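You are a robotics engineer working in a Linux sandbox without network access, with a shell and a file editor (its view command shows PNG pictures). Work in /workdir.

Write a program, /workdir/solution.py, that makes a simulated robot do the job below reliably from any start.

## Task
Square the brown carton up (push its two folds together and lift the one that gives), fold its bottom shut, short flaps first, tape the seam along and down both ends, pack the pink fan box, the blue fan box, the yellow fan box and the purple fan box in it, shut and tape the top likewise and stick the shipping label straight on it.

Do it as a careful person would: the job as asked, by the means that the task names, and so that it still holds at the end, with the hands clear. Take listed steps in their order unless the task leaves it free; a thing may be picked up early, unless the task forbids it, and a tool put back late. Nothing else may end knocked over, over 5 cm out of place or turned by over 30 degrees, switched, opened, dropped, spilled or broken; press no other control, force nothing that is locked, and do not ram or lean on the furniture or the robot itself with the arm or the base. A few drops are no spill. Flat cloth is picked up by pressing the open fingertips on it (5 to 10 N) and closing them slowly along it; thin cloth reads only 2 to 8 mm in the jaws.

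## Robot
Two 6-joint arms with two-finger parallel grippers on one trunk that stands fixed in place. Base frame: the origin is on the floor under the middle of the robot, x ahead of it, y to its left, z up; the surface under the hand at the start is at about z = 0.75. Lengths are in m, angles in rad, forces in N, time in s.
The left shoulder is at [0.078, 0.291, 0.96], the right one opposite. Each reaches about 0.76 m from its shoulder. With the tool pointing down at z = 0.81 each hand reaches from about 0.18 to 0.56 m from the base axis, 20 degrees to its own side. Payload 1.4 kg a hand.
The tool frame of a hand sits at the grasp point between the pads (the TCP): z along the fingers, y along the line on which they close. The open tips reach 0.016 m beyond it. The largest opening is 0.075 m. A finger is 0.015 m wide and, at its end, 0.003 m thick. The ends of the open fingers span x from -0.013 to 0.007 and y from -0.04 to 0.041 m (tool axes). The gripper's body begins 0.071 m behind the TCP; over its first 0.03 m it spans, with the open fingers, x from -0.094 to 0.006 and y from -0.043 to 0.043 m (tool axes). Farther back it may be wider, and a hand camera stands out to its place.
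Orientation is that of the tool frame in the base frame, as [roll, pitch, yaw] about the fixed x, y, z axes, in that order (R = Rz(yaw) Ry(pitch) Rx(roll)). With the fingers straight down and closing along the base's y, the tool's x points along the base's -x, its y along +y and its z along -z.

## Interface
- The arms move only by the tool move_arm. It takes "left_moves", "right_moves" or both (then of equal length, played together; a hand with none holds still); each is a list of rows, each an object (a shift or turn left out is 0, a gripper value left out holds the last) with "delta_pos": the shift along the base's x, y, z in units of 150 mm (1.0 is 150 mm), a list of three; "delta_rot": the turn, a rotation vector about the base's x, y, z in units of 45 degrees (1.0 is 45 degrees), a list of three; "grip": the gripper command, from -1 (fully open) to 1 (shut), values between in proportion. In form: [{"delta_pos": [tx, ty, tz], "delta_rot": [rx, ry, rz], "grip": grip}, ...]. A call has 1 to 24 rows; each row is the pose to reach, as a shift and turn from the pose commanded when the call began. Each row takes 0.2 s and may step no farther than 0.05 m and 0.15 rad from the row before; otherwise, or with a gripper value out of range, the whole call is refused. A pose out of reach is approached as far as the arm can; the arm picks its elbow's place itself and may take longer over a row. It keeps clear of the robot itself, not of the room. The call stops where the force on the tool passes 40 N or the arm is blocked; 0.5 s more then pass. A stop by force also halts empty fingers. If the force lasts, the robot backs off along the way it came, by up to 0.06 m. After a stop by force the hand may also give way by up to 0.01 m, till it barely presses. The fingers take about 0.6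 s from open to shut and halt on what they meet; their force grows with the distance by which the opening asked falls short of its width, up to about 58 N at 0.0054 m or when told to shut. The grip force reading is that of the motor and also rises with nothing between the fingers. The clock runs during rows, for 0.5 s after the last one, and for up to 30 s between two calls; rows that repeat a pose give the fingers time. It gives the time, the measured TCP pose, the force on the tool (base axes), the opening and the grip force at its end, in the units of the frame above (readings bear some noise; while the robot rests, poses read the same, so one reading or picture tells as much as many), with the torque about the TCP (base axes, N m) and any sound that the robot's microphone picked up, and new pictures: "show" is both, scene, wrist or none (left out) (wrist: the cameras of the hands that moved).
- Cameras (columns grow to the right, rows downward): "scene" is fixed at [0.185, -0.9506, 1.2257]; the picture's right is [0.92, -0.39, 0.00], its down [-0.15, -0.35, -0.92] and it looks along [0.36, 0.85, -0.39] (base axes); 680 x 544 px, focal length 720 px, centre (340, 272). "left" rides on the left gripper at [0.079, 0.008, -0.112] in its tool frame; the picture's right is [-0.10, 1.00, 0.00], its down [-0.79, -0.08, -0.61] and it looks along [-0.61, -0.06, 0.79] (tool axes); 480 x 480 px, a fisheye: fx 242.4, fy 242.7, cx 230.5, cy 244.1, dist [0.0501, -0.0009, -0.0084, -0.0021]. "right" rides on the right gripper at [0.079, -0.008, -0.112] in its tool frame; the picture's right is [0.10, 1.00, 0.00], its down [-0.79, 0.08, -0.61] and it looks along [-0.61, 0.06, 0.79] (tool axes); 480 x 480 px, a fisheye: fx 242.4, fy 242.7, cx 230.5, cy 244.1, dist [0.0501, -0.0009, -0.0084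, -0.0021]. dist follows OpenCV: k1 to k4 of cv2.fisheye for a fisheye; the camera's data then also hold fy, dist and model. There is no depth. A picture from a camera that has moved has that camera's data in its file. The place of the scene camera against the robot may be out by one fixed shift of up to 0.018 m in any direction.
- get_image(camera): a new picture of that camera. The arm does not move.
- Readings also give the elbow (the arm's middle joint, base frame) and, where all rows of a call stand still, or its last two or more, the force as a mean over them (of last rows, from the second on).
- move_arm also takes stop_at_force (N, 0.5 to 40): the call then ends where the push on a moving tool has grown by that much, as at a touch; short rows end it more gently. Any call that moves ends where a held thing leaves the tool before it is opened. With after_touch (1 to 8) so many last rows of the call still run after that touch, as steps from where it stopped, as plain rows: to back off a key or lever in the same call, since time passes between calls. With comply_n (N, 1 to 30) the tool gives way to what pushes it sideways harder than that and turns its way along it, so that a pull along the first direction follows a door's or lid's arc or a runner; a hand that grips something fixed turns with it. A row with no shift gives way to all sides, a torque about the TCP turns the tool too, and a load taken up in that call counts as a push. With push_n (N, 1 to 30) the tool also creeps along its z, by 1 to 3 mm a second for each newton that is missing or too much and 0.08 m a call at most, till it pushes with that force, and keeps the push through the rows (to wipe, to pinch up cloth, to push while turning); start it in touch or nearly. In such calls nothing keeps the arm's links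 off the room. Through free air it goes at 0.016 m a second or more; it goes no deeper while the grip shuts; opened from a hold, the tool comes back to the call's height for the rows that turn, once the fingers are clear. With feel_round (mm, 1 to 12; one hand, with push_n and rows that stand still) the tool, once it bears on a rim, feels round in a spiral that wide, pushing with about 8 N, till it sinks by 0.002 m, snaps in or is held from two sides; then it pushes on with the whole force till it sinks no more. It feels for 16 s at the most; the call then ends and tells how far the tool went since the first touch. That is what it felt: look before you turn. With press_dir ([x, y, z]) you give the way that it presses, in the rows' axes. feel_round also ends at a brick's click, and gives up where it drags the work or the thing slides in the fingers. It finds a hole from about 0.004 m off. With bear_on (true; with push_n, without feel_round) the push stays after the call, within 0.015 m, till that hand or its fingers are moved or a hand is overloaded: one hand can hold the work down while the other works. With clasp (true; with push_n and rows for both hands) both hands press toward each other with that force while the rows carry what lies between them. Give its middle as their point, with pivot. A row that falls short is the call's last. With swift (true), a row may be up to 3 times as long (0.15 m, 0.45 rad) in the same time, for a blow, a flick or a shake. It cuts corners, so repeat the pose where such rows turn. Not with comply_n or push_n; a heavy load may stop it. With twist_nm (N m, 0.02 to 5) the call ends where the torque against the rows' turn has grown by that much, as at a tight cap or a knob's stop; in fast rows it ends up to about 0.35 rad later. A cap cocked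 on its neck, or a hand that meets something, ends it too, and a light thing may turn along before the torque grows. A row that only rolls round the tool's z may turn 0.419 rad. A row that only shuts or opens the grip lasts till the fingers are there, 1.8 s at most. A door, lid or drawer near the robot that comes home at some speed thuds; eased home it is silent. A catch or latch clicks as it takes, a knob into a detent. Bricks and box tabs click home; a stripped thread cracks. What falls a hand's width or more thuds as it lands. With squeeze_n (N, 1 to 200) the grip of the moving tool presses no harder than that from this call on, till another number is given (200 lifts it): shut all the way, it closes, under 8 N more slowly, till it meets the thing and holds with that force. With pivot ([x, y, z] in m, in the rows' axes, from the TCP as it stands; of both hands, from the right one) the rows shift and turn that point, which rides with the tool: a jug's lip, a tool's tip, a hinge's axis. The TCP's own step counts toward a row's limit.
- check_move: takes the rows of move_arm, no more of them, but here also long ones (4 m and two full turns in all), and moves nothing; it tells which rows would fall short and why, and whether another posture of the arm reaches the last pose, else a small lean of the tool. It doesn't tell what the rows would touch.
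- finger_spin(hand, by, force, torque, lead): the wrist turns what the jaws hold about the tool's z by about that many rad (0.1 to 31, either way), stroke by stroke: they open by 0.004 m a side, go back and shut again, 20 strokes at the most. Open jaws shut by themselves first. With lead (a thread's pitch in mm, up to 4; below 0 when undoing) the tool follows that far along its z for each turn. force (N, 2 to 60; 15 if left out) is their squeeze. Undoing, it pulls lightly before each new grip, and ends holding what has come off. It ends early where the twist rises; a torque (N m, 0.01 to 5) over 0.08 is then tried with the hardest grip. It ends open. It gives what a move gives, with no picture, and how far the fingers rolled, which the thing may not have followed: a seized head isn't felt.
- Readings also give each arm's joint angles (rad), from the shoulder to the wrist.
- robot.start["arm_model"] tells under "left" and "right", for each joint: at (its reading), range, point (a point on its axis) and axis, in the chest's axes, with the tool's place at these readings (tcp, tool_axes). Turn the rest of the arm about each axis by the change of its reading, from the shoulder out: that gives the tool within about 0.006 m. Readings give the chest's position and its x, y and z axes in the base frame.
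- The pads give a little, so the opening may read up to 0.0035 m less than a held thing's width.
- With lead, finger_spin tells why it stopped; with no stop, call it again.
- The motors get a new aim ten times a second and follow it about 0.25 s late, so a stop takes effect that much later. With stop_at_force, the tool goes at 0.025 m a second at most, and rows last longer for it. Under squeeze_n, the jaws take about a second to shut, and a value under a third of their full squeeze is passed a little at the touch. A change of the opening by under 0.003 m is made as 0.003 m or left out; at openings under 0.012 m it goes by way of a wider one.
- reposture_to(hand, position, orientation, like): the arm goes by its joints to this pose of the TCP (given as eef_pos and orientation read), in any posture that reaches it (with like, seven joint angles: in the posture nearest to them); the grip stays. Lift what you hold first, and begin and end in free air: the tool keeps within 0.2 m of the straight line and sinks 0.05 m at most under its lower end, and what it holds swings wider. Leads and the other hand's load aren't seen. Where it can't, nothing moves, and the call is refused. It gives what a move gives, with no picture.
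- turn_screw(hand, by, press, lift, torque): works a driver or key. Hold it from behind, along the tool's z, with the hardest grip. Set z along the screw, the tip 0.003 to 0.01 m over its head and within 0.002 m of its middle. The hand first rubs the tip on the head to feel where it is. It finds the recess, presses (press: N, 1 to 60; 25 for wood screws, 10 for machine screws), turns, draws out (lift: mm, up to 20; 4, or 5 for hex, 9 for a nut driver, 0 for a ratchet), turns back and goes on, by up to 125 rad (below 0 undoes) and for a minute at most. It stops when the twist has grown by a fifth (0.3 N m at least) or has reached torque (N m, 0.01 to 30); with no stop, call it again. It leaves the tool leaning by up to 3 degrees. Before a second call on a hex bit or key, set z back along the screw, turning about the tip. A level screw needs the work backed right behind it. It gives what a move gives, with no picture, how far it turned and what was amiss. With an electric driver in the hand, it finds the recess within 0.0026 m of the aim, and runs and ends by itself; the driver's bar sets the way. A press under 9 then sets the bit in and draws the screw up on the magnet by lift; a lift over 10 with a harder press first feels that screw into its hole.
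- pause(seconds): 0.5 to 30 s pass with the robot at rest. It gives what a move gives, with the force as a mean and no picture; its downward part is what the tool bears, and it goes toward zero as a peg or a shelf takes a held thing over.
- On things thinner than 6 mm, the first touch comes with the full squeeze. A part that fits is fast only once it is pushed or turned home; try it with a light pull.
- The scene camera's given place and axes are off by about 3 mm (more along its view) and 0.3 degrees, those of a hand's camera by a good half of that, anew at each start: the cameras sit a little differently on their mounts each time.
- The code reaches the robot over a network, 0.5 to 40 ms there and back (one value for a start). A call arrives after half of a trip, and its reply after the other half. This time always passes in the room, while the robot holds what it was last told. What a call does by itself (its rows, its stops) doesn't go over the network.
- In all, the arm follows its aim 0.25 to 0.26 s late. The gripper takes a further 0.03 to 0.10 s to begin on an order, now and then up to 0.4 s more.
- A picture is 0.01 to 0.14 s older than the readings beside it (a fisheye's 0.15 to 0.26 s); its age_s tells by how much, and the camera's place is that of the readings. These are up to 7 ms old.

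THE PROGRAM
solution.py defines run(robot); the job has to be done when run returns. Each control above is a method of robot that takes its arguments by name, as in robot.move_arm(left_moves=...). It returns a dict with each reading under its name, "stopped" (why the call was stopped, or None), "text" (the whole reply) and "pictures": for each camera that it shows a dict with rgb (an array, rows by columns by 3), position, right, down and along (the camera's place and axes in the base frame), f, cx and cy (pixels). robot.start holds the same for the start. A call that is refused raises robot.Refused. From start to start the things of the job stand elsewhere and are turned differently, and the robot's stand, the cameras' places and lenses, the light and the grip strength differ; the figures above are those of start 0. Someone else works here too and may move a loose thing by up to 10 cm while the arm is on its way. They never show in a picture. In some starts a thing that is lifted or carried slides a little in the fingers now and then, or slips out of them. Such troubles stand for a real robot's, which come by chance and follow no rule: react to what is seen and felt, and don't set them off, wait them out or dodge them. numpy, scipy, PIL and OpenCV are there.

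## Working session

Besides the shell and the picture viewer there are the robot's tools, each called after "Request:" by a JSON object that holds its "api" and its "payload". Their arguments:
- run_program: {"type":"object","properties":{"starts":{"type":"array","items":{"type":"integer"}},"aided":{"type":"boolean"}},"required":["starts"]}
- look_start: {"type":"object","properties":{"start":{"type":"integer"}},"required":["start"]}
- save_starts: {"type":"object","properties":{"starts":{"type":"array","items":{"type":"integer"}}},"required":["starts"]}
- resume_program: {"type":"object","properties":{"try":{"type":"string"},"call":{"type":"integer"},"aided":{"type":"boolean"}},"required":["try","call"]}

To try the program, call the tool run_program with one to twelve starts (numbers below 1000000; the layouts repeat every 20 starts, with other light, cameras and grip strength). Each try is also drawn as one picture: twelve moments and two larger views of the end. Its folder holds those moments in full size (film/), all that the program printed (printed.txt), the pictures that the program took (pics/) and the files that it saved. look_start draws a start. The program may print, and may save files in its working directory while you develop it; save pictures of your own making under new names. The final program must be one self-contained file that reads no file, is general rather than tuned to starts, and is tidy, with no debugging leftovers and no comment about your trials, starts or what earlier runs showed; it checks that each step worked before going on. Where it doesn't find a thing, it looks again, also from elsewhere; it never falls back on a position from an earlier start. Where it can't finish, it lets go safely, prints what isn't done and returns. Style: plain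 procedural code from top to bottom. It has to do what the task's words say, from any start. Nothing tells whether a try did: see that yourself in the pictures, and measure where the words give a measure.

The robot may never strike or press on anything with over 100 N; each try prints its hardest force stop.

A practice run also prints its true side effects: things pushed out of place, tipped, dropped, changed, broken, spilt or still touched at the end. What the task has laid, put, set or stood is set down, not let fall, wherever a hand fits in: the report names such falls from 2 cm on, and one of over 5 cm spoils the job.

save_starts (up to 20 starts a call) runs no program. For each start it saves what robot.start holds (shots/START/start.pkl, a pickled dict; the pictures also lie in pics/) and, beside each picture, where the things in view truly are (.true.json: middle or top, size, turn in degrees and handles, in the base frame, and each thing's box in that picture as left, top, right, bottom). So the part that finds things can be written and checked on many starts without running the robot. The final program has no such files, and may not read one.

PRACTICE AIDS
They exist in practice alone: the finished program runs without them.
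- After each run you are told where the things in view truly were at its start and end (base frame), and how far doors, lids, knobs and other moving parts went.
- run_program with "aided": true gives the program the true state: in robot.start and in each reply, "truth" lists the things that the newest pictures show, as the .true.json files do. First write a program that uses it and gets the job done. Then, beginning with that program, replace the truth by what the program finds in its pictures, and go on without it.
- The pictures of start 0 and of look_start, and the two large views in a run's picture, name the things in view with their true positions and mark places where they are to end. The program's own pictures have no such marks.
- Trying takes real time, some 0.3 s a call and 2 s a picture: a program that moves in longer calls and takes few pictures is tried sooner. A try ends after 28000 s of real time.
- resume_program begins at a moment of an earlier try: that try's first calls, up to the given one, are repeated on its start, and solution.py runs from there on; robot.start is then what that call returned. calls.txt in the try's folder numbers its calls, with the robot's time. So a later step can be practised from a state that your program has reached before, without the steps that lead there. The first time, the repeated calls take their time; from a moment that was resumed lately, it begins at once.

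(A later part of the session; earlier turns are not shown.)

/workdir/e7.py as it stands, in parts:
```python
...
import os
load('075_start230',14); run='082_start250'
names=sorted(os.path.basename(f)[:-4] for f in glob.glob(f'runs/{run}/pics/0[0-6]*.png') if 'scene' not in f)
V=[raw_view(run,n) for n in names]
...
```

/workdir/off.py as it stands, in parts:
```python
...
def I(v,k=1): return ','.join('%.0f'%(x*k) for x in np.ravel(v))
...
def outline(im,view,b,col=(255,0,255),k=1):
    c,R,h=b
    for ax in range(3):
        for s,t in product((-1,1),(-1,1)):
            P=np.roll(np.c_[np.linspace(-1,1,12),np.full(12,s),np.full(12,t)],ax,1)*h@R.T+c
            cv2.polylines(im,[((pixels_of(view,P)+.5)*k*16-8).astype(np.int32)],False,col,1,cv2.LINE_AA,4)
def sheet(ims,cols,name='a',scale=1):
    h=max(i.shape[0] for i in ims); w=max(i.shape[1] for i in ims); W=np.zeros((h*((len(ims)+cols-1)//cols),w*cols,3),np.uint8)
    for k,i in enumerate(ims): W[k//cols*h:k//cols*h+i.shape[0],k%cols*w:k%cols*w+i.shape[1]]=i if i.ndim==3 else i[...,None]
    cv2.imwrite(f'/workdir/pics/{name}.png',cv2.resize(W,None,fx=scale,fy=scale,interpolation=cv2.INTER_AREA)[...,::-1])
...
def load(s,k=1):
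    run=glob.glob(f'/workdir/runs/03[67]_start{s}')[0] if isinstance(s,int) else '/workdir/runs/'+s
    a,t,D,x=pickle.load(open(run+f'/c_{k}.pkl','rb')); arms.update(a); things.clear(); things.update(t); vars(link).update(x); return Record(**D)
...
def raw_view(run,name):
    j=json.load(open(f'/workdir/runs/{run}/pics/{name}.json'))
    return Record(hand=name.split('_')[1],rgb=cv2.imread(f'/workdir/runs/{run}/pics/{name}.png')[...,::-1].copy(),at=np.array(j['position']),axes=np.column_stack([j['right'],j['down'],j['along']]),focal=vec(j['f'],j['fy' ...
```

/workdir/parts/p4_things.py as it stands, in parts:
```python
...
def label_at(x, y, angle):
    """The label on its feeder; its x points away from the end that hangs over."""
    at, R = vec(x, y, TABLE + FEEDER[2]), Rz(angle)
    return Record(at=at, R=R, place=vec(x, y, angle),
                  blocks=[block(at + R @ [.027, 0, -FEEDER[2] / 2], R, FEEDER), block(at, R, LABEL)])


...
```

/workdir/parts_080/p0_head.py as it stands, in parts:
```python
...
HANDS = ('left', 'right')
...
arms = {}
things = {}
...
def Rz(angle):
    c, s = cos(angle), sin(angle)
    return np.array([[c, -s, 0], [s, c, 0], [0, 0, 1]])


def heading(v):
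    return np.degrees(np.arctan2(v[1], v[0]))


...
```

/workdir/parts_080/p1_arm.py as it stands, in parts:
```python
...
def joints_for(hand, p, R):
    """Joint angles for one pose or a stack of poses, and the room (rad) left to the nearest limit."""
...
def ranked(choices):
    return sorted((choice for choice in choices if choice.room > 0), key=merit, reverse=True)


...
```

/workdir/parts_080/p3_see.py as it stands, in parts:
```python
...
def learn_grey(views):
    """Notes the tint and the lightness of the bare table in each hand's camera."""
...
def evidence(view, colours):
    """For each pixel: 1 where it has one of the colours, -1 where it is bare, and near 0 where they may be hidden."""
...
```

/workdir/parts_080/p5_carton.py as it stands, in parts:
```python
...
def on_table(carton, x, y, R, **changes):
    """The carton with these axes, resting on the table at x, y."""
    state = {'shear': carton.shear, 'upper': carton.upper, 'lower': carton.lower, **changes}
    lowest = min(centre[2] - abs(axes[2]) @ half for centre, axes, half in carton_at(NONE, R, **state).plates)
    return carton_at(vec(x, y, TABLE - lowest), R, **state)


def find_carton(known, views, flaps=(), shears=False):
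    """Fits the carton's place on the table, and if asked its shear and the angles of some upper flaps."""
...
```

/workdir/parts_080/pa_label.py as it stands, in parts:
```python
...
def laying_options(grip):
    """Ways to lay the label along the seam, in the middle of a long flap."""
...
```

```bash
cd /workdir; cat parts/p4_things.py; cat off.py
```

```text
# ---------------------------------------------------------------- the things on the table

REST = {'left': (50, -25, 125, 45, 0, 0), 'right': (-35, -25, 125, 45, 0, 0)}
TOUR = {'left': [(35, 35, 95, 80, -40, -30), (15, 35, 90, 55, -60, -80), (45, 50, 55, 15, -70, 35),
                 (-60, 60, 60, -40, 35, -60), (-45, 45, 55, 70, 35, 90), (-60, -35, 110, 60, 10, 55),
                 (-35, -20, 100, 75, 20, -90), (0, -30, 150, 45, -60, -105), (45, 0, 160, -40, -75, 95)],
        'right': [(60, -20, 110, 75, -25, 105), (35, -20, 110, 75, -20, -90), (60, 5, 125, 30, -50, -105),
                  (55, 30, 95, 75, -45, -40), (60, 50, 50, 35, -65, 95), (-15, 40, 70, 75, 50, -105),
                  (-40, -5, 105, 65, 20, 0), (-40, 10, 130, 55, 60, 75), (-45, 10, 150, -75, 20, -40)]}
BOXES = ('pink', 'blue', 'yellow', 'purple')
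FLAT = vec(.272, .416, .011)
LABEL = vec(.114, .076, 0)
ROLL_AT, HANDLE_AT, HANDLE = vec(-.105, .059, 0), vec(-.235, .034, 0), vec(.13, .022, .034)
ROLL = .053
GUN_HEIGHT = TABLE + .029
GUN_COLOURS = ('red', 'orange')
AROUND_BOX, AROUND_HANDLE = .072, .05


def obstacles(*but):
    return [b for name, thing in things.items() if name not in but for b in thing.blocks]


def rest(*hands):
    for hand in hands:
        travel(hand, hand_at(hand, np.radians(REST[hand]))[:2])


def box_at(x, y, angle, z=TABLE + BOX[2] / 2):
    return Record(at=vec(x, y, z), place=vec(x, y, angle), R=Rz(angle), blocks=[block([x, y, z], Rz(angle), BOX)])


def gun_at(at, R):
    """The gun's origin is the middle of its roller; its x runs from the handle to there, its y toward the roll."""
    parts = ((ROLL_AT, [.1, .1, .058]), ([-.03, .01, 0], [.085, .05, .058]), (HANDLE_AT, HANDLE))
    return Record(at=at, R=R, place=vec(*(at + R @ HANDLE_AT)[:2], heading(R[:, 0])),
                  blocks=[block(at + R @ centre, R, size) for centre, size in parts])


def gun_lying(x, y, angle):
    """The gun on its side, with the middle of its handle at x, y."""
    return gun_at(vec(x, y, GUN_HEIGHT) - Rz(angle) @ HANDLE_AT, Rz(angle))


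def gun_bodies(gun):
    tail = block(gun.at + gun.R @ [-.055, -.004, 0], gun.R @ Rz(-10), [.11, .003, .048])
    return [solid(gun.blocks[2]), solid(tail), drum(gun.at + gun.R @ ROLL_AT, gun.R, ROLL, .05)]


def label_at(x, y, angle):
    """The label on its feeder; its x points away from the end that hangs over."""
    at, R = vec(x, y, TABLE + FEEDER[2]), Rz(angle)
    return Record(at=at, R=R, place=vec(x, y, angle),
                  blocks=[block(at + R @ [.027, 0, -FEEDER[2] / 2], R, FEEDER), block(at, R, LABEL)])


def flat_at(x, y, angle):
    angle = wrapped(angle, 180)
    return Record(at=vec(x, y, TABLE), place=vec(x, y, angle), R=Rz(angle),
                  blocks=[block([x, y, TABLE + .0065], Rz(angle), FLAT)])


def leaflet_block(foot, middle, angle=0, width=.44):
    R = Rz(angle) @ Ry(30)
    return block(vec(foot, middle, TABLE) + R @ [.1, 0, .153], R, [.2, width, .306])


def box_evidence(view, colour):
    """Print and glare on a box hardly count against it. Overexposed, the blue one looks cyan."""
    cyan = (view.rgb[..., 1:].min(-1) > 225) & (view.rgb[..., 2] > 245) & (view.rgb[..., 0] < .82 * view.rgb[..., 1])
    image = np.where(cyan & (colour == 'blue'), np.float32(1), evidence(view, [colour]))
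    image = cv2.morphologyEx(image, cv2.MORPH_CLOSE, np.ones((5, 5)))
    return np.where(view.rgb.max(-1) > 230, np.maximum(image, -.3), image)


def find_box(colour, views, known):
    images = [box_evidence(view, colour) for view in views]
    z = things[colour].at[2] if known else TABLE + BOX[2] / 2
    start = spot_from_above(views, images, BOX[:2], z + .01, known)
    x, match = fit(lambda x: [solid(box_at(*x, z).blocks[0])], [start] + known, [.006, .006, 6], views, images)
    return box_at(*x, z), match


def find_flat(views, known):
    images = [evidence(view, ['brown']) for view in views]
    start = spot_from_above(views, images, FLAT[:2], TABLE + FLAT_TOP, known)
    x, match = fit(lambda x: [solid(block(flat_at(*x).at + Rz(x[2]) @ (FLAT * [u, v, 0] + .0065 * UP), Rz(x[2]), FLAT / [2, 3, 1]))
                              for u, v in product((-.25, .25), (-1 / 3, 0, 1 / 3))], [start] + known, [.004, .004, 2],
                   views, images)
    return flat_at(*x), match


def find_gun(views, known):
    images = [evidence(view, GUN_COLOURS) for view in views]
    roll = np.r_[spot_from_above(views, images, (.08, .08), GUN_HEIGHT + .02, known)[:2], 0]
    start = max((vec(*(roll + Rz(angle) @ (HANDLE_AT - ROLL_AT))[:2], angle) for angle in range(-180, 180, 8)),
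                key=lambda x: covered(views, images, gun_bodies(gun_lying(*x))))
    x, match = fit(lambda x: gun_bodies(gun_lying(*x)), [start] + known, [.006, .006, 4], views, images)
    return gun_lying(*x), match


def whiteness(view):
    """1 where a pixel is much lighter than the table, -1 where it is not, and 0 on the leaflet."""
    light = np.log(cv2.GaussianBlur(view.rgb.min(-1).astype(np.float32), (0, 0), .7) + 3)
    light = cv2.morphologyEx(light, cv2.MORPH_CLOSE, np.ones((5, 5))) - arms[view.hand].light
    score = np.clip((light - .25) * 5, -1, 1)
    score = np.where(hidden(view), np.maximum(score, 0), score)
    return np.float32(score * (1 - silhouette(view, [solid(things['leaflet'].blocks[0])])))


def find_label(views, known):
    images = [whiteness(view) for view in views]
    start = spot_from_above(views, images, LABEL[:2], TABLE + FEEDER[2], known)
    x, match = fit(lambda x: [solid(label_at(*x).blocks[1])], [start] + known, [.004, .004, 4], views, images)
    return label_at(*x), match


def find_leaflet(spots):
    """The leaning board with the instructions, from the many spots on its print."""
    spots = spots[(abs(spots - [.8, .05, .92]) < [.3, .4, .08]).all(1)]
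    foot = spots[:, 0] - (spots[:, 2] - TABLE) * np.tan(np.radians(30))
    on = abs(foot - np.median(foot)) < .025
    slope, base = np.polyfit(spots[on, 1], foot[on], 1)
    middle = np.percentile(spots[on, 1], [2, 98]).mean() - .005
    return Record(blocks=[leaflet_block(base + slope * middle - .003, middle, -np.degrees(slope))])


def find_table(views):
    """The table's near and left edges: beyond them lies the green floor. The next work place is at its right end."""
    xs, ys = np.arange(.16, .56, .005), np.arange(-.5, .5, .005)
    grid = np.stack(np.meshgrid(xs, ys, [TABLE], indexing='ij'), -1)[:, :, 0]
    votes, floor = [], np.float32(TINTS['floor'])
    for view in views:
        tint = cv2.blur(tint_of(view.rgb) - arms[view.hand].grey, (3, 3))
        share = tint @ floor / (floor @ floor)
        lit = np.log(view.rgb.min(-1) + 3.) > arms[view.hand].light - .6
        score = np.where(lit | (np.linalg.norm(tint, axis=-1) > .3), 1, 0) - 2. * (abs(share - 1.1) < .6) * (abs(tint @ [.54, -.84]) < .12)
        votes.append(sampled(view, np.float32(score * ~hidden(view)), grid))
    plan = np.sum(votes, 0) / (np.abs(votes).sum(0) + .5) - .2
    total = plan[::-1].cumsum(0)[::-1].cumsum(1)
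    near, left = np.unravel_index(total.argmax(), total.shape)
    corner, next_place = vec(xs[near], ys[left], TABLE), (([.1, -1.19, 0], [.3, .4, .03]), ([.585, -1.18, 0], [.7, .4, .3]))
    return Record(near=corner[0], left=corner[1], blocks=[block(corner + at, np.eye(3), size) for at, size in next_place])


def survey():
    """Looks all over the table with both hands, calibrates the arms and finds the things."""
    things['unknown'] = Record(blocks=[block([.6, 0, .79], np.eye(3), [.9, 1.3, .1]), leaflet_block(.54, 0, width=1.2),
                                       block([.6, -.9, TABLE], np.eye(3), [1, .6, .3])])
    rest(*HANDS)
    views = []
    for hand in HANDS:
        for angles in TOUR[hand]:
            travel(hand, hand_at(hand, np.radians(angles))[:2])
            views += snap(hand)
        rest(hand)
    spots = calibrate(views)
    level(spots, views)
    keep('survey', views, spots)  # dev
    take_stock(views, spots)


def take_stock(views, spots):
    learn_grey(views)
    things.clear()
    things.update(leaflet=find_leaflet(spots), table=find_table(views))
    sought = BOXES + ('carton', 'gun', 'label')
    for _ in attempts('find everything'):
        found = {name: find(name, views, []) for name in sought}
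        things.update({name: thing for name, (thing, _) in found.items()})
        sought = [name for name, (_, sure) in found.items() if not sure]
        if not sought:
            break
        views += look_around(surroundings(things[sought[0]]), 65, views[-2:])[2:]
    link.gun_home = things['gun']
    rest(*HANDS)


def surroundings(thing):
    return thing.blocks[0][0] + CORNERS * [.1, .1, 0]


def find(name, views, known):
    """Where a thing lies on the table, and whether the views show it beyond doubt."""
    if name in BOXES:
        thing, match = find_box(name, views, known)
    else:
        thing, match = {'carton': find_flat, 'gun': find_gun, 'label': find_label}[name](views, known)
    thing.match = match  # dev
    return thing, match > (.25 if name in BOXES else .5)


def find_again(name, hand):
    """Finds a thing anew: from where the hand is, or else from elsewhere."""
    views, before = snap(hand), things[name]
    for _ in attempts('find the ' + name + ' box' * (name in BOXES), 5):
        thing, sure = find(name, views, [before.place])
        keep(name, views); say('again', name, len(views), '%.2f' % thing.match, I((thing.place - before.place) * [1000, 1000, 1]))  # dev
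        if sure and (len(views) > 1 or np.linalg.norm(thing.at - before.at) < .015):
            things[name] = thing
            return thing
        views += look(hand, surroundings(before), views, 65)


def find_loose_things():
    if 'gun' in things:
        see_gun()
    for name in BOXES:
        if name in things:
            find_again(name, 'left' if things[name].at[1] > 0 else 'right')


# ---------------------------------------------------------------- picking up and setting down

def load_of(grasp, balls, weight, centre, width):
    """A thing as the hand bears it, from the hand's pose in the thing's own axes."""
    p, R = grasp
    return Record(grasp=grasp, balls=np.c_[(balls[:, :3] - p) @ R, balls[:, 3]], weight=weight, centre=(centre - p) @ R,
                  point=-p @ R, width=width)


def holding(load, at, R):
    """The pose of a hand whose load has this pose."""
    return at + R @ load.grasp[0], R @ load.grasp[1]


def grasp_option(hand, load, spots, blocks, opening):
    """Gripping a thing, or letting it go, at each of these spots."""
    poses = [holding(load, spot.at + height * UP, spot.R) for spot in spots for height in (.07, 0)]
    return option(hand, poses, blocks, opening, grip=load, spots=spots)


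def fetch(name, choice, goal):
    """Picks a thing up and takes the hand to a goal. That fails where the thing has been moved, or slips."""
    before, hand, load = things[name], choice.hand, choice.grip
    travel(hand, choice.poses[0], opening=choice.opening)
    settle(hand)
    thing = find_again(name, hand)
    if name in BOXES:
        thing = box_at(*thing.at[:2], before.place[2] + wrapped(thing.place[2] - before.place[2], 180))
    above = holding(load, thing.at + .07 * UP, thing.R)
    if stride(above, arms[hand].goal, .02) > 1:
        return False
    move(**{hand: above})
    move(.008, **{hand: holding(load, thing.at, thing.R)})
    settle(hand)
    say('pick', name, I(pose(hand)[0] - arms[hand].goal[0], 1000), I(felt(hand)), I(choice.room, 1000))  # dev
    if behind(hand) < .007:
        set_jaws(squeeze=25 if name in BOXES else 200, **{hand: 0})
    if not holds(hand, load):
        set_jaws(**{hand: choice.opening})
        move(.02, **{hand: above})
        return False
    arms[hand].load, arms[hand].taken = load, Record(name=name, spot=thing, grip=load, opening=choice.opening)
    del things[name]
    move(.012, **{hand: above})
    return bring(hand, goal)


def bring(hand, goal):
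    if arms[hand].load:
        travel(hand, goal, step=.025)
        settle(hand)
    return still_holds(hand)


def still_holds(hand):
    """Tells whether a hand has kept what it took, and if not, finds where that has fallen."""
    if arms[hand].load:
        return True
    (p, R), name, grasp = pose(hand), arms[hand].taken.name, arms[hand].taken.grip.grasp
    print('The %s hand has lost the %s.' % (hand, name + ' box' * (name in BOXES)))
    things[name], arms[hand].taken = (box_at if name in BOXES else gun_lying)(*p[:2], heading(R @ grasp[1][0])), None
    move(.02, **{hand: (vec(*p[:2], max(p[2], TABLE + .08)), R)})
    if name in BOXES:
        find_again(name, hand)
    else:
        recover_gun()
    return False


def release(hand, spot, opening):
    things[arms[hand].taken.name] = spot
    arms[hand].load = arms[hand].taken = None
    set_jaws(**{hand: opening})


def set_down(hand, spot):
    """Lowers a thing that hangs over a spot on the table, and lets it go."""
    taken = arms[hand].taken
    move(.008, **{hand: holding(taken.grip, spot.at - .003 * UP, spot.R)})
    say('down', taken.name, I(spot.place * [1000, 1000, 1]), I(pose(hand)[0] - arms[hand].goal[0], 1000), I(felt(hand)))  # dev
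    if still_holds(hand):
        arms[hand].load = None
        move(**{hand: pose(hand)})
        release(hand, spot, taken.opening)
        move(.02, **{hand: holding(taken.grip, spot.at + .07 * UP, spot.R)})
        find_again(taken.name, hand)


def put_back(hand):
    """Sets what a hand holds down where it was picked up."""
    taken = arms[hand].taken
    if bring(hand, holding(taken.grip, taken.spot.at + .07 * UP, taken.spot.R)):
        set_down(hand, taken.spot)


def strokes(hand, line, leans, blocks, **details):
    """Ways to bring the shut fingertips down, sweep them along a line of points and lift them off."""
    for turn, lean, twist in product((0, -45, 45), leans, (0, -60, 60, -105, 105)):
        R = Rz(heading(line[0] - SHOULDER[hand]) + turn) @ Ry(-lean) @ Rz(twist) @ DOWN
        yield option(hand, [(p, R) for p in (line[0] + .04 * UP, *line, line[-1] + .04 * UP)], blocks, **details)


def gap_of(some, others):
    """The gap between two sets of blocks."""
    return min(gap_to_blocks(np.pad(np.vstack([solid(shape) for shape in a]), [(0, 0), (0, 1)]), b)
               for a, b in ((some, others), (others, some)))


def room_for(thing, blocks):
    """The gap between a thing on the table and these blocks or the table's edges."""
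    table, (x, y, _) = things['table'], thing.blocks[0][0]
    edge = min(x - table.near - .04, table.left - .025 - y)
    return min(edge, gap_of(thing.blocks, blocks)) if edge > 0 else edge


def opened():
    return hasattr(things.get('carton'), 'plates')


def reserved():
    """The room that the work on the carton takes and, while it lies flat, that of the hands at its folds."""
    carton, (x, y, yaw) = things['carton'], link.work
    zones = [block([x, y, TABLE], Rz(yaw + turn), [.23, .32, .2]) for turn in (0, 20)]
    if not opened():
        zones.append(block(carton.at, carton.R, [.07, FLAT[1] + .12, .2]))
    return zones


def relocate(name, choice):
    if fetch(name, choice, choice.poses[2]):
        set_down(choice.hand, choice.spots[1])
"""offline helpers: from off import *"""
import glob,pickle,sys,time
for _f in sorted(glob.glob('/workdir/parts/p*.py')): exec(compile(open(_f).read(),_f,'exec'))
np.set_printoptions(precision=3,suppress=True,linewidth=200)
def I(v,k=1): return ','.join('%.0f'%(x*k) for x in np.ravel(v))
def old_views(run):
    L=pickle.load(open(f'/workdir/runs/{run}/log.pkl','rb')); connect(Record(start=L[0])); V=[]; T={}
    for r in L:
        for t in r.get('truth',[]): T[t['name']]=t
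        for h in HANDS:
            if h in r.get('pictures',{}): link.reply=r; V.append(newest_view(h))
    return V,T
def outline(im,view,b,col=(255,0,255),k=1):
    c,R,h=b
    for ax in range(3):
        for s,t in product((-1,1),(-1,1)):
            P=np.roll(np.c_[np.linspace(-1,1,12),np.full(12,s),np.full(12,t)],ax,1)*h@R.T+c
            cv2.polylines(im,[((pixels_of(view,P)+.5)*k*16-8).astype(np.int32)],False,col,1,cv2.LINE_AA,4)
def sheet(ims,cols,name='a',scale=1):
    h=max(i.shape[0] for i in ims); w=max(i.shape[1] for i in ims); W=np.zeros((h*((len(ims)+cols-1)//cols),w*cols,3),np.uint8)
    for k,i in enumerate(ims): W[k//cols*h:k//cols*h+i.shape[0],k%cols*w:k%cols*w+i.shape[1]]=i if i.ndim==3 else i[...,None]
    cv2.imwrite(f'/workdir/pics/{name}.png',cv2.resize(W,None,fx=scale,fy=scale,interpolation=cv2.INTER_AREA)[...,::-1])
def kept(path):
    K=pickle.load(open(path,'rb')); arms.clear(); arms.update(K['arms']); things.clear(); things.update(K['things'])
    for v in K['views']: v.rgb=cv2.imdecode(v.rgb,1)
    return Record(**K)
def keep(*a): pass
def say(*a): print(*a)
note=say
def surveyed(s): return kept(glob.glob(f'/workdir/runs/03[67]_start{s}/k*survey.pkl')[0])
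def top_view(views,z,x0=.1,x1=.95,y0=-.85,y1=.55,cell=.004):
    g=np.stack(np.meshgrid(np.arange(x1,x0,-cell),np.arange(y1,y0,-cell),[z],indexing='ij'),-1)[:,:,0]
    A=np.array([np.where(sampled(v,np.float32(~hidden(v)),g)[...,None]>.9,sampled(v,v.rgb,g),np.nan) for v in views])
    import warnings; warnings.simplefilter('ignore')
    return np.nan_to_num(np.nanmedian(A,0)).astype(np.uint8)
def load(s,k=1):
    run=glob.glob(f'/workdir/runs/03[67]_start{s}')[0] if isinstance(s,int) else '/workdir/runs/'+s
    a,t,D,x=pickle.load(open(run+f'/c_{k}.pkl','rb')); arms.update(a); things.clear(); things.update(t); vars(link).update(x); return Record(**D)
def plan_picture(k=330,extra=(),title=''):
    W=np.full((int(.85*k),int(1.25*k),3),255,np.uint8)
    def P(p): return (int((.48-p[1])*k),int((.9-p[0])*k))
    col=dict(pink=(255,100,160),blue=(0,0,255),yellow=(200,180,0),purple=(140,0,200),carton=(160,100,0),gun=(255,0,0),label=(0,140,140))
    def draw(b,c): cv2.polylines(W,[cv2.convexHull(np.array([P(p) for p in corners_of(b)]))],True,c,1)
    for n,t in things.items():
        for b in t.blocks: draw(b,col.get(n,(130,130,130)))
    for b in extra: draw(b,(0,190,0))
    draw(FIXED[0],(0,0,0)); t=things['table']; cv2.polylines(W,[np.array([P((t.near,-1)),P((t.near,t.left)),P((1,t.left))])],False,(0,120,0),1)
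    for h in HANDS: cv2.circle(W,P(SHOULDER[h]),int(.52*k),(215,215,215),1)
    cv2.putText(W,str(title),(5,20),0,.6,(0,0,0)); return W
def loadp(p):
    a,t,D,x=pickle.load(open(p,'rb')); arms.update(a); things.clear(); things.update(t); vars(link).update(x)
import json
def raw_view(run,name):
    j=json.load(open(f'/workdir/runs/{run}/pics/{name}.json'))
    return Record(hand=name.split('_')[1],rgb=cv2.imread(f'/workdir/runs/{run}/pics/{name}.png')[...,::-1].copy(),at=np.array(j['position']),axes=np.column_stack([j['right'],j['down'],j['along']]),focal=vec(j['f'],j['fy']),centre=vec(j['cx'],j['cy']),dist=np.r_[j['dist'][::-1],1],balls=np.zeros((0,4)),opening=0.,name=name)
```

```bash
cd /workdir; ls runs/082_start250/pics | grep -E '^(7[6-9]|8[0-1])' | grep png | tr '\n' ' '; grep -n -i refus runs/082_start250/calls.txt; cat > e8.py <<'E'
from off import *
import os
load('075_start230',14); run='082_start250'
names=sorted(os.path.basename(f)[:-4] for f in glob.glob(f'runs/{run}/pics/0[0-6]*.png') if 'scene' not in f)
V=[raw_view(run,n) for n in names]
learn_grey(V)
names=sorted(os.path.basename(f)[:-4] for f in glob.glob(f'runs/{run}/pics/*.png') if 'scene' not in f)
names=[n for n in names if 785<=int(n.split('_')[0])<=812]
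ims=[]
for n in names:
    v=raw_view(run,n); im=v.rgb.copy(); cv2.putText(im,n,(5,25),0,.8,(255,0,0),2); ims.append(im)
sheet(ims,4,scale=.8)
E
rm -f pics/a.png; python3 e8.py
```

```text
761_left.png 763_right.png 765_left.png 767_right.png 769_left.png 773_right.png 776_right.png 788_right.png 791_right.png 792_right.png 803_left.png 805_left.png 808_left.png 810_left.png 
```

View /workdir/pics/a.png

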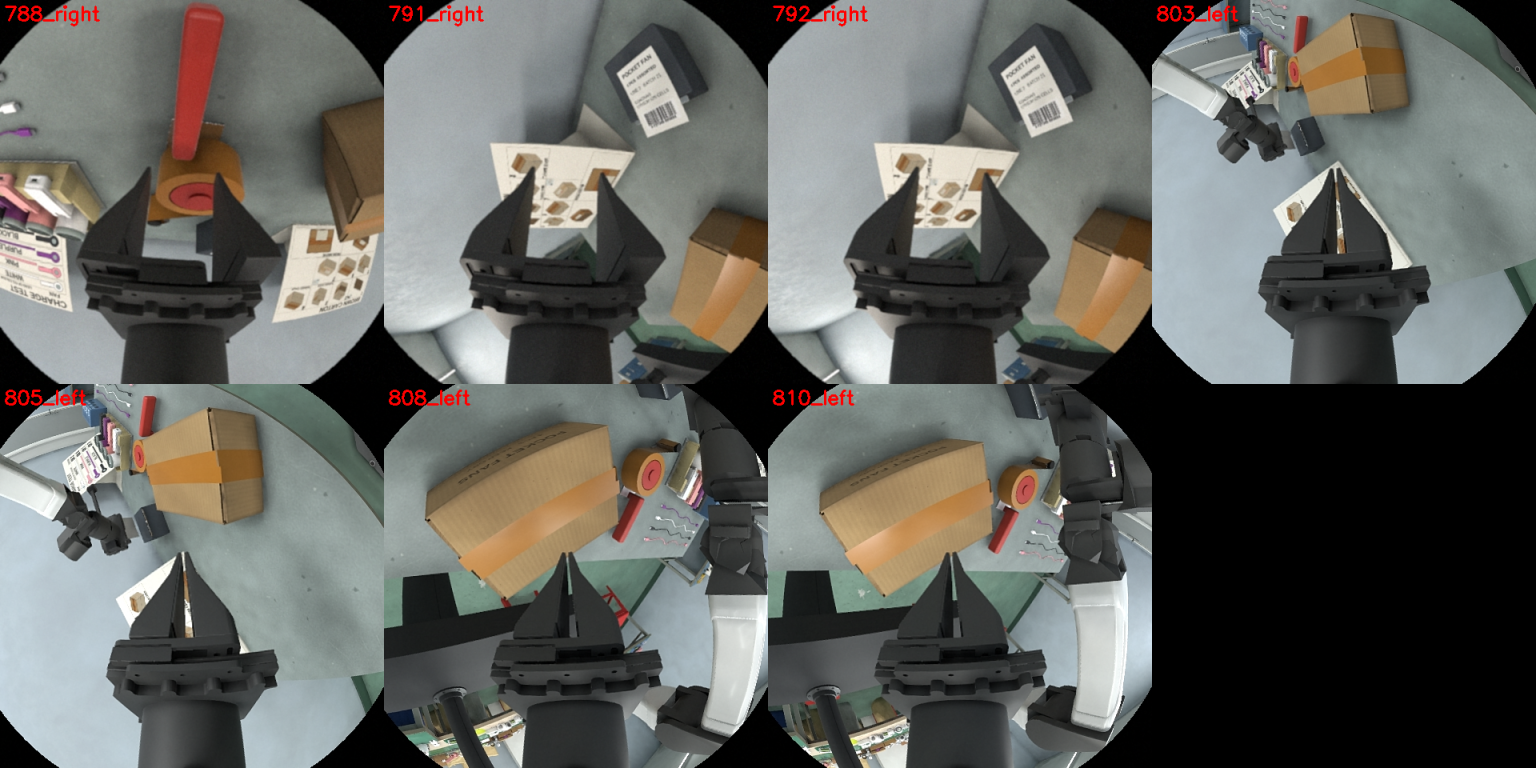

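```bash
cd /workdir; cat parts/p3_see.py; cat > e8.py <<'E'
from off import *
import os
load('075_start230',14); run='082_start250'
names=sorted(os.path.basename(f)[:-4] for f in glob.glob(f'runs/{run}/pics/0[0-6]*.png') if 'scene' not in f)[:18]
V=[raw_view(run,n) for n in names]
learn_grey(V); print([arms[h].grey for h in HANDS])
c=things['carton']; known=on_table(c,.3885,-.1615,Rz(38.5)); print(c.upper,c.shear)
ims=[];ev=[]
for group in (['761_left','763_right','765_left','767_right'],['803_left','805_left'],['803_left','805_left','808_left','810_left'],['890_left','892_right','894_left','896_right']):
    V=[raw_view(run,n) for n in group]
    seen,m=find_carton(known,V); print(group,seen.at,seen.angle,m)
    if len(group)==4:
      for v in V[1:3]:
        im=v.rgb.copy()
        for b in seen.plates[:4]: outline(im,v,b)
        ims.append(im[:400]); ev.append(((evidence(v,['brown'])+1)*127).astype(np.uint8)[:400])
sheet(ims+ev,6,scale=.62)
E
rm -f pics/a.png; python3 e8.py
```

```text
# ---------------------------------------------------------------- colours and outlines

TINTS = {'brown': (.26, -.31), 'orange': (.48, -.8), 'yellow': (.19, -.85), 'red': (1.06, -.09), 'pink': (.38, .09),
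         'purple': (.4, .5), 'blue': (-.32, .28), 'floor': (-.14, -.09)}
CORNERS = np.array(list(product((-1, 1), repeat=3)), float)
EDGE_POINTS = np.array([p for p in product(np.linspace(-1, 1, 6), repeat=3) if (np.abs(p) == 1).sum() >= 2])
RIM_POINTS = np.array([Rx(angle) @ [0, 1, s] for angle in range(0, 360, 90) for s in np.arange(-1, 1, .4)])


def tint_of(rgb):
    """Log ratios of red and blue to green, which stay the same in light and shade."""
    logs = np.log(cv2.GaussianBlur(rgb.astype(np.float32), (0, 0), .9) + 3)
    return logs[..., ::2] - logs[..., 1:2]


def sampled(view, image, points):
    at = pixels_of(view, points).astype(np.float32)
    flat = at.reshape(-1, at.shape[-2], 2)
    return cv2.remap(image, flat[..., 0], flat[..., 1], cv2.INTER_LINEAR).reshape(at.shape[:-1] + image.shape[2:])


def hidden(view):
    """The pixels that may show the robot itself or lie outside the lens."""
    mask = np.ones(view.rgb.shape[:2], np.uint8)
    cv2.circle(mask, tuple(view.centre.astype(int)), int(view.focal[0] * 1.08), 0, -1)
    cv2.fillPoly(mask, [OWN_HAND[2:]], 1)
    local = (view.balls[:, :3] - view.at) @ view.axes
    far = np.linalg.norm(local, axis=1)
    ahead = (local[:, 2] > .25 * far) & (far > .06)
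    sizes = view.focal[0] * 1.25 * np.arcsin(np.minimum((view.balls[:, 3] + .004) / far, 1))
    for at, size in zip(pixels_of(view, view.balls[ahead, :3]), sizes[ahead]):
        cv2.circle(mask, tuple(at.astype(int)), int(size), 1, -1)
    return mask > 0


def learn_grey(views):
    """Notes the tint and the lightness of the bare table in each hand's camera."""
    spots = np.array(list(product(np.arange(.25, .7, .01), np.arange(-.6, .3, .01), [TABLE])))
    for hand in HANDS:
        seen = np.vstack([sampled(v, np.dstack([tint_of(v.rgb), np.log(np.float32(v.rgb.min(-1)) + 3)]), spots)
                          [sampled(v, np.float32(~hidden(v)), spots) > .9] for v in views if v.hand == hand])
        middle = np.zeros(3)
        for reach in (.3, .2, .12, .08, .06, .05):
            middle = np.median(seen[np.linalg.norm((seen - middle)[:, :2], axis=1) < reach], axis=0)
        arms[hand].grey, arms[hand].light = middle[:2], middle[2]


def evidence(view, colours):
    """For each pixel: 1 where it has one of the colours, -1 where it is bare, and near 0 where they may be hidden."""
    if not hasattr(view, 'colour'):
        tint = tint_of(view.rgb) - np.float32(arms[view.hand].grey)
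        pure = np.float32(list(TINTS.values()))
        along = tint @ pure.T
        share = along / (pure ** 2).sum(1)
        kept = np.clip(share, np.float32([.68 if name == 'orange' else 0 for name in TINTS]), 1.45)
        view.colour = (kept ** 2 * (pure ** 2).sum(1) - 2 * kept * along).argmin(-1)
        view.share = np.take_along_axis(share, view.colour[..., None], -1)[..., 0] * (view.colour < len(TINTS) - 1)
        view.trust = np.clip(cv2.blur(view.rgb.max(-1), (3, 3)) / np.float32(20) - .8, 0, 1)
        view.hidden = hidden(view)
    score = np.clip(view.share * 4 - 2, -1, 1)
    wanted = np.isin(view.colour, [list(TINTS).index(name) for name in colours])
    score = np.where(wanted, score, np.minimum(score, -.3))
    return np.float32(np.where(view.hidden, np.maximum(score, 0), score) * view.trust)


def solid(shape):
    centre, R, half = shape
    return centre + (EDGE_POINTS * half) @ R.T


def plate(shape):
    """The rim of a block that is thin along its x."""
    centre, R, half = shape
    return centre + (RIM_POINTS * half) @ R.T


def drum(centre, R, radius, height):
    rim = np.array([(radius * cos(a), radius * sin(a), s * height / 2) for a in range(0, 360, 18) for s in (-1, 1)])
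    return centre + rim @ R.T


def silhouette(view, bodies):
    """The pixels covered by plates and convex bodies."""
    mask = np.zeros(view.rgb.shape[:2], np.uint8)
    pixels = (pixels_of(view, np.vstack(bodies)) * 16).astype(np.int32)
    for points in np.split(pixels, np.cumsum([len(body) for body in bodies])[:-1]):
        cv2.fillPoly(mask, [points if len(points) == len(RIM_POINTS) else cv2.convexHull(points)], 1, cv2.LINE_8, 4)
    return mask


def climb(rate, start, steps, halvings=4):
    """Pattern search, along ever new directions, for the values that rate best."""
    x, steps, chance = np.array(start, float), np.diag(steps)[np.array(steps) > 0], np.random.default_rng(0)
    best = rate(x)
    for _ in range(halvings + 1):
        changes, idle = steps, 0
        for _ in range(16):
            before = x
            for change in list(changes) + [None]:
                for trial in (x + change, x - change) if change is not None else (2 * x - before,):
                    score = rate(trial)
                    if score > best:
                        x, best = trial, score
                        break
            idle = idle + 1 if x is before else 0
            if idle == 2:
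                break
            changes = np.linalg.qr(chance.normal(size=[len(steps)] * 2))[0] @ steps
        steps = steps / 2
    return x


def covered(views, images, bodies):
    return sum(cv2.sumElems(cv2.copyTo(image, silhouette(view, bodies)))[0] for view, image in zip(views, images))


def fit(model, starts, steps, views, images, spread=np.inf):
    """The values for which a model's outline best covers the evidence, and how well it does (up to 1)."""
    def rate(x):
        return covered(views, images, model(x)) - 20 * (((x - starts[0]) / spread) ** 2).sum()

    x = climb(rate, max((climb(rate, start, steps, 0) for start in starts), key=rate), np.array(steps) / 2, 3)
    inside = np.concatenate([image[silhouette(view, model(x)) > 0] for view, image in zip(views, images)])
    return x, inside.sum() / (abs(inside).sum() + 100)


def spot_from_above(views, images, size, height, known):
    """Where (x, y, heading) a level rectangle of this size at this height shows best in the images."""
    cell = .005
    grid = np.stack(np.meshgrid(np.arange(.1, .9, cell), np.arange(-.75, .6, cell), [height], indexing='ij'), -1)[:, :, 0]
    votes = np.array([sampled(view, image, grid) for view, image in zip(views, images)])
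    plan = votes.sum(0) / (abs(votes).sum(0) + .5)
    for place in known:
        plan -= np.float32(np.maximum(np.linalg.norm(grid[..., :2] - place[:2], axis=-1) - max(size) / 2 - .2, 0) * 5)
    reach = int(np.hypot(*size) / 2 / cell) + 1
    around = np.stack(np.meshgrid(*[np.arange(-reach, reach + 1) * cell] * 2, indexing='ij'), -1)
    found = []
    for angle in range(-90, 90, 6):
        stencil = np.float32(np.clip((np.array(size) / 2 - abs(around @ Rz(angle)[:2, :2])) / cell + .5, 0, 1).prod(-1))
        score = cv2.filter2D(plan, -1, stencil / stencil.sum(), borderType=cv2.BORDER_CONSTANT)
        found.append((score.max(), *grid.reshape(-1, 3)[score.argmax(), :2], angle))
    return np.array(max(found)[1:])


def look(hand, points, earlier=(), steepness=45, front=NONE):
    """Takes a free hand to where its camera sees the points well, from another side than the earlier views."""
    q = np.random.default_rng(len(earlier)).uniform(LOW + [1.2, .6, .7, .15, .2, .15], HIGH - [1.2, .7, .15, .15, .2, .15],
                                                    (30000, 6))
    q[0] = here = joints_for(hand, *arms[hand].goal[:2])[0]
    q[1::2] = here + (q[1::2] - here) * .4
    marks = arm_shape(hand, q, 0, Record(balls=np.c_[LENS[hand] + np.eye(4, 3), np.zeros(4)]))[:, :4, :3]
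    lens, axes = marks[:, 3], marks[:, :3] - marks[:, 3:]
    sight = points - lens[:, None]
    local = unit(sight @ axes.transpose(0, 2, 1))
    down, across = np.degrees(np.arctan2(-local[..., 0], local[..., 2])), np.degrees(np.arcsin(local[..., 1]))
    shown = (np.hypot(down - 37, across) < 53) & ((down < 29) | (abs(across) > down / 2 + 12))
    toward = points.mean(0) - lens
    score = (3 * shown.mean(1) - 3 * abs(np.linalg.norm(toward, axis=1) - .3) - np.linalg.norm((q - here) * SWEEP, axis=1)
             - abs(np.degrees(np.arcsin(-unit(toward)[:, 2])) - steepness) / 40 - 2 * unit(toward) @ front)
    for view in earlier:
        score += np.minimum(np.linalg.norm(unit(toward) - unit(points.mean(0) - view.at), axis=1), 1)
    order = np.argsort(-score)[:500]
    balls, neighbour = arm_shape(hand, q[order], jaws(hand), arms[hand].load or BETWEEN_FINGERS), room_taken(OTHER[hand])
    room = np.min([gap_to_blocks(balls, obstacles() + [TABLE_TOP]), gap_between(balls, neighbour) - .025,
                   gap_to_robot(balls)], axis=0)
    order = order[room > .02][:60]
    for n in order:
        way = lens[n] + np.linspace(.2, .9, 8)[:, None] * sight[n, :, None]
        score[n] -= 2 * (gap_between(np.pad(way, [(0, 0), (0, 0), (0, 1)]), neighbour) < .005).mean()
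    for n in order[np.argsort(-score[order])]:
        goal = hand_at(hand, q[n])[:2]
        if np.allclose(joints_for(hand, *goal)[0], q[n]) and joints_for(hand, *goal)[1] > .05:
            travel(hand, goal)
            return snap(hand)
    return []


def look_around(points, steepness, earlier=()):
    views = list(earlier)
    for hand in HANDS:
        views += look(OTHER[hand] if presses(hand) or arms[hand].load else hand, points, views, steepness)
    return views


def corners_of(shape):
    centre, R, half = shape
    return centre + (CORNERS * half) @ R.T


[array([-0.082, -0.02 ], dtype=float32), array([-0.046, -0.048], dtype=float32)]
[np.float64(90.0), np.float64(90.0), np.float64(90.0), np.float64(90.0)] 91.49877489537512
['761_left', '763_right', '765_left', '767_right'] [ 0.389 -0.152  0.803] 38.3586352394218 0.74815094
['803_left', '805_left'] [ 0.386 -0.154  0.803] 36.94333462861675 0.641376
['803_left', '805_left', '808_left', '810_left'] [ 0.39  -0.156  0.803] 36.84795575100934 0.8056177
['890_left', '892_right', '894_left', '896_right'] [ 0.371 -0.166  0.803] 35.602504893389664 0.42800578
```

View /workdir/pics/a.png

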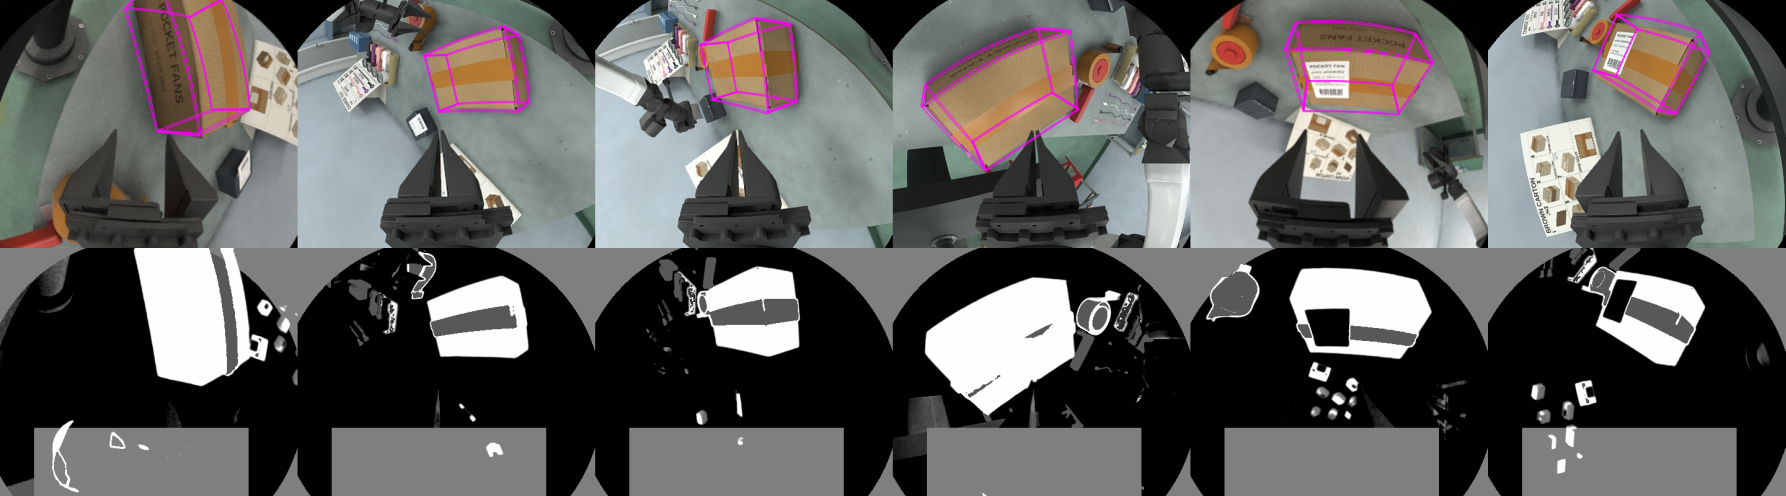

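```bash
cd /workdir; ls runs/082_start250/pics | grep -E '^(8[1-9])' | grep png | tr '\n' ' '; ls runs/082_start250/film; cat > e9.py <<'E'
from off import *
import os
run='082_start250'
names=sorted(os.path.basename(f)[:-4] for f in glob.glob(f'runs/{run}/pics/8*.png') if 'scene' not in f)
ims=[]
def z(n,x,y,r):
    im=cv2.copyMakeBorder(raw_view(run,n).rgb,300,300,300,300,0)[300+y-r:300+y+r,300+x-r:300+x+r]; im=cv2.resize(im,(600,600),interpolation=cv2.INTER_CUBIC); cv2.putText(im,n,(5,25),0,.8,(255,0,0),2); ims.append(im)
z('803_left',150,170,70); z('805_left',140,175,70)
for n in [n for n in names if 810<int(n.split('_')[0])<860]: z(n,240,180,200)
sheet(ims,3)
E
rm -f pics/a.png; python3 e9.py
```

```text
810_left.png 820_left.png 874_left.png 876_right.png 890_left.png 892_right.png 894_left.png 896_right.png 898_left.png 00_0s.png
01_51s.png
02_111s.png
03_180s.png
04_293s.png
05_467s.png
06_718s.png
07_937s.png
08_1168s.png
09_1368s.png
10_1687s.png
11_2041s.png
```

View /workdir/pics/a.png

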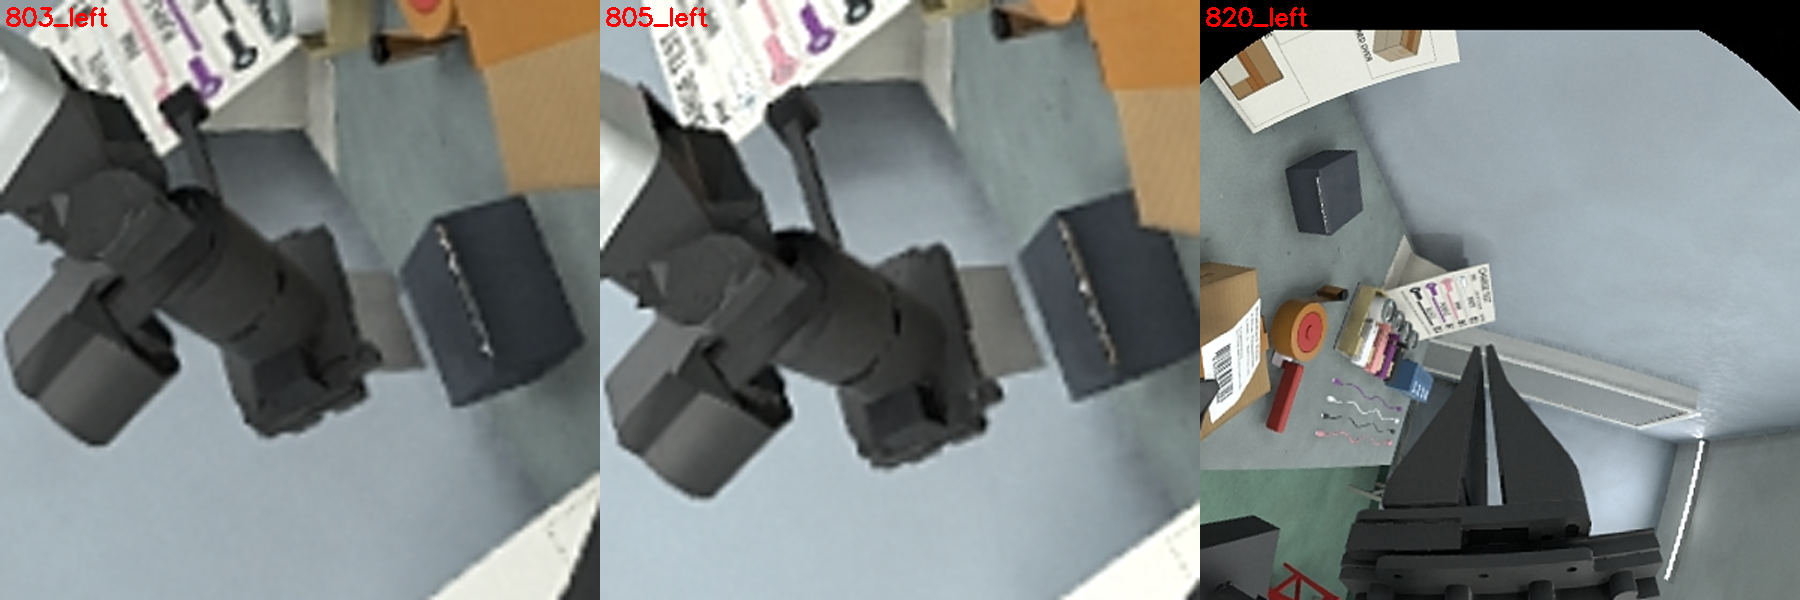

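```bash
cd /workdir; cat > e9.py <<'E'
from off import *
import os
load('075_start230',14)
run='082_start250'
c=things['carton']=on_table(things['carton'],.3885,-.1615,Rz(38.5))
things['label']=label_at(.735,-.27,-10)
ims=[]
v=raw_view(run,'820_left'); print(v.at, v.axes)
ims.append(cv2.resize(v.rgb,(900,900),interpolation=cv2.INTER_CUBIC))
for grip in product(range(-45, 46, 15), (1, -1)):
    for lay in ranked(laying_options(grip))[:1]: print(grip, lay.lean, I(lay.spot[0],1000), round(heading(lay.spot[1][:,0])), I(lay.poses[0][0],1000), I(np.degrees(joints_for('right',*lay.poses[0])[0])))
ims.append(cv2.resize(raw_view(run,'874_left').rgb,(900,900)))
sheet(ims,2)
E
rm -f pics/a.png; python3 e9.py; sed -n 808,826p runs/082_start250/calls.txt
```

```text
[0.418 0.121 1.201] [[ 0.283 -0.95   0.133]
 [-0.109 -0.17  -0.979]
 [ 0.953  0.262 -0.152]]
(-45, 1) 25 421,-136,856 128 436,-178,956 -9,41,88,67,83,-23
(-30, 1) 50 421,-136,856 128 439,-175,956 -3,41,69,81,60,-32
(0, -1) 45 356,-187,856 -52 330,-154,956 55,30,91,86,-56,31
(15, -1) 25 421,-136,856 -52 390,-106,956 58,41,87,75,-80,25
(30, -1) 20 421,-136,856 -52 387,-109,956 60,23,133,-39,-80,-62
(45, -1) 25 421,-136,856 -52 383,-112,956 59,14,147,-54,-64,-68
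808 1701.9 s move_arm
809 1705.2 s move_arm
810 1707.5 s move_arm
811 1708.3 s move_arm
812 1710.9 s move_arm
813 1711.6 s move_arm
814 1714.4 s move_arm
815 1716.8 s move_arm
816 1719.3 s move_arm
817 1720.1 s move_arm
818 1721.0 s move_arm
819 1723.5 s move_arm
820 1724.2 s move_arm
821 1725.0 s move_arm
822 1727.5 s move_arm
823 1728.9 s move_arm
824 1730.2 s move_arm
825 1733.7 s move_arm
826 1735.6 s move_arm
```

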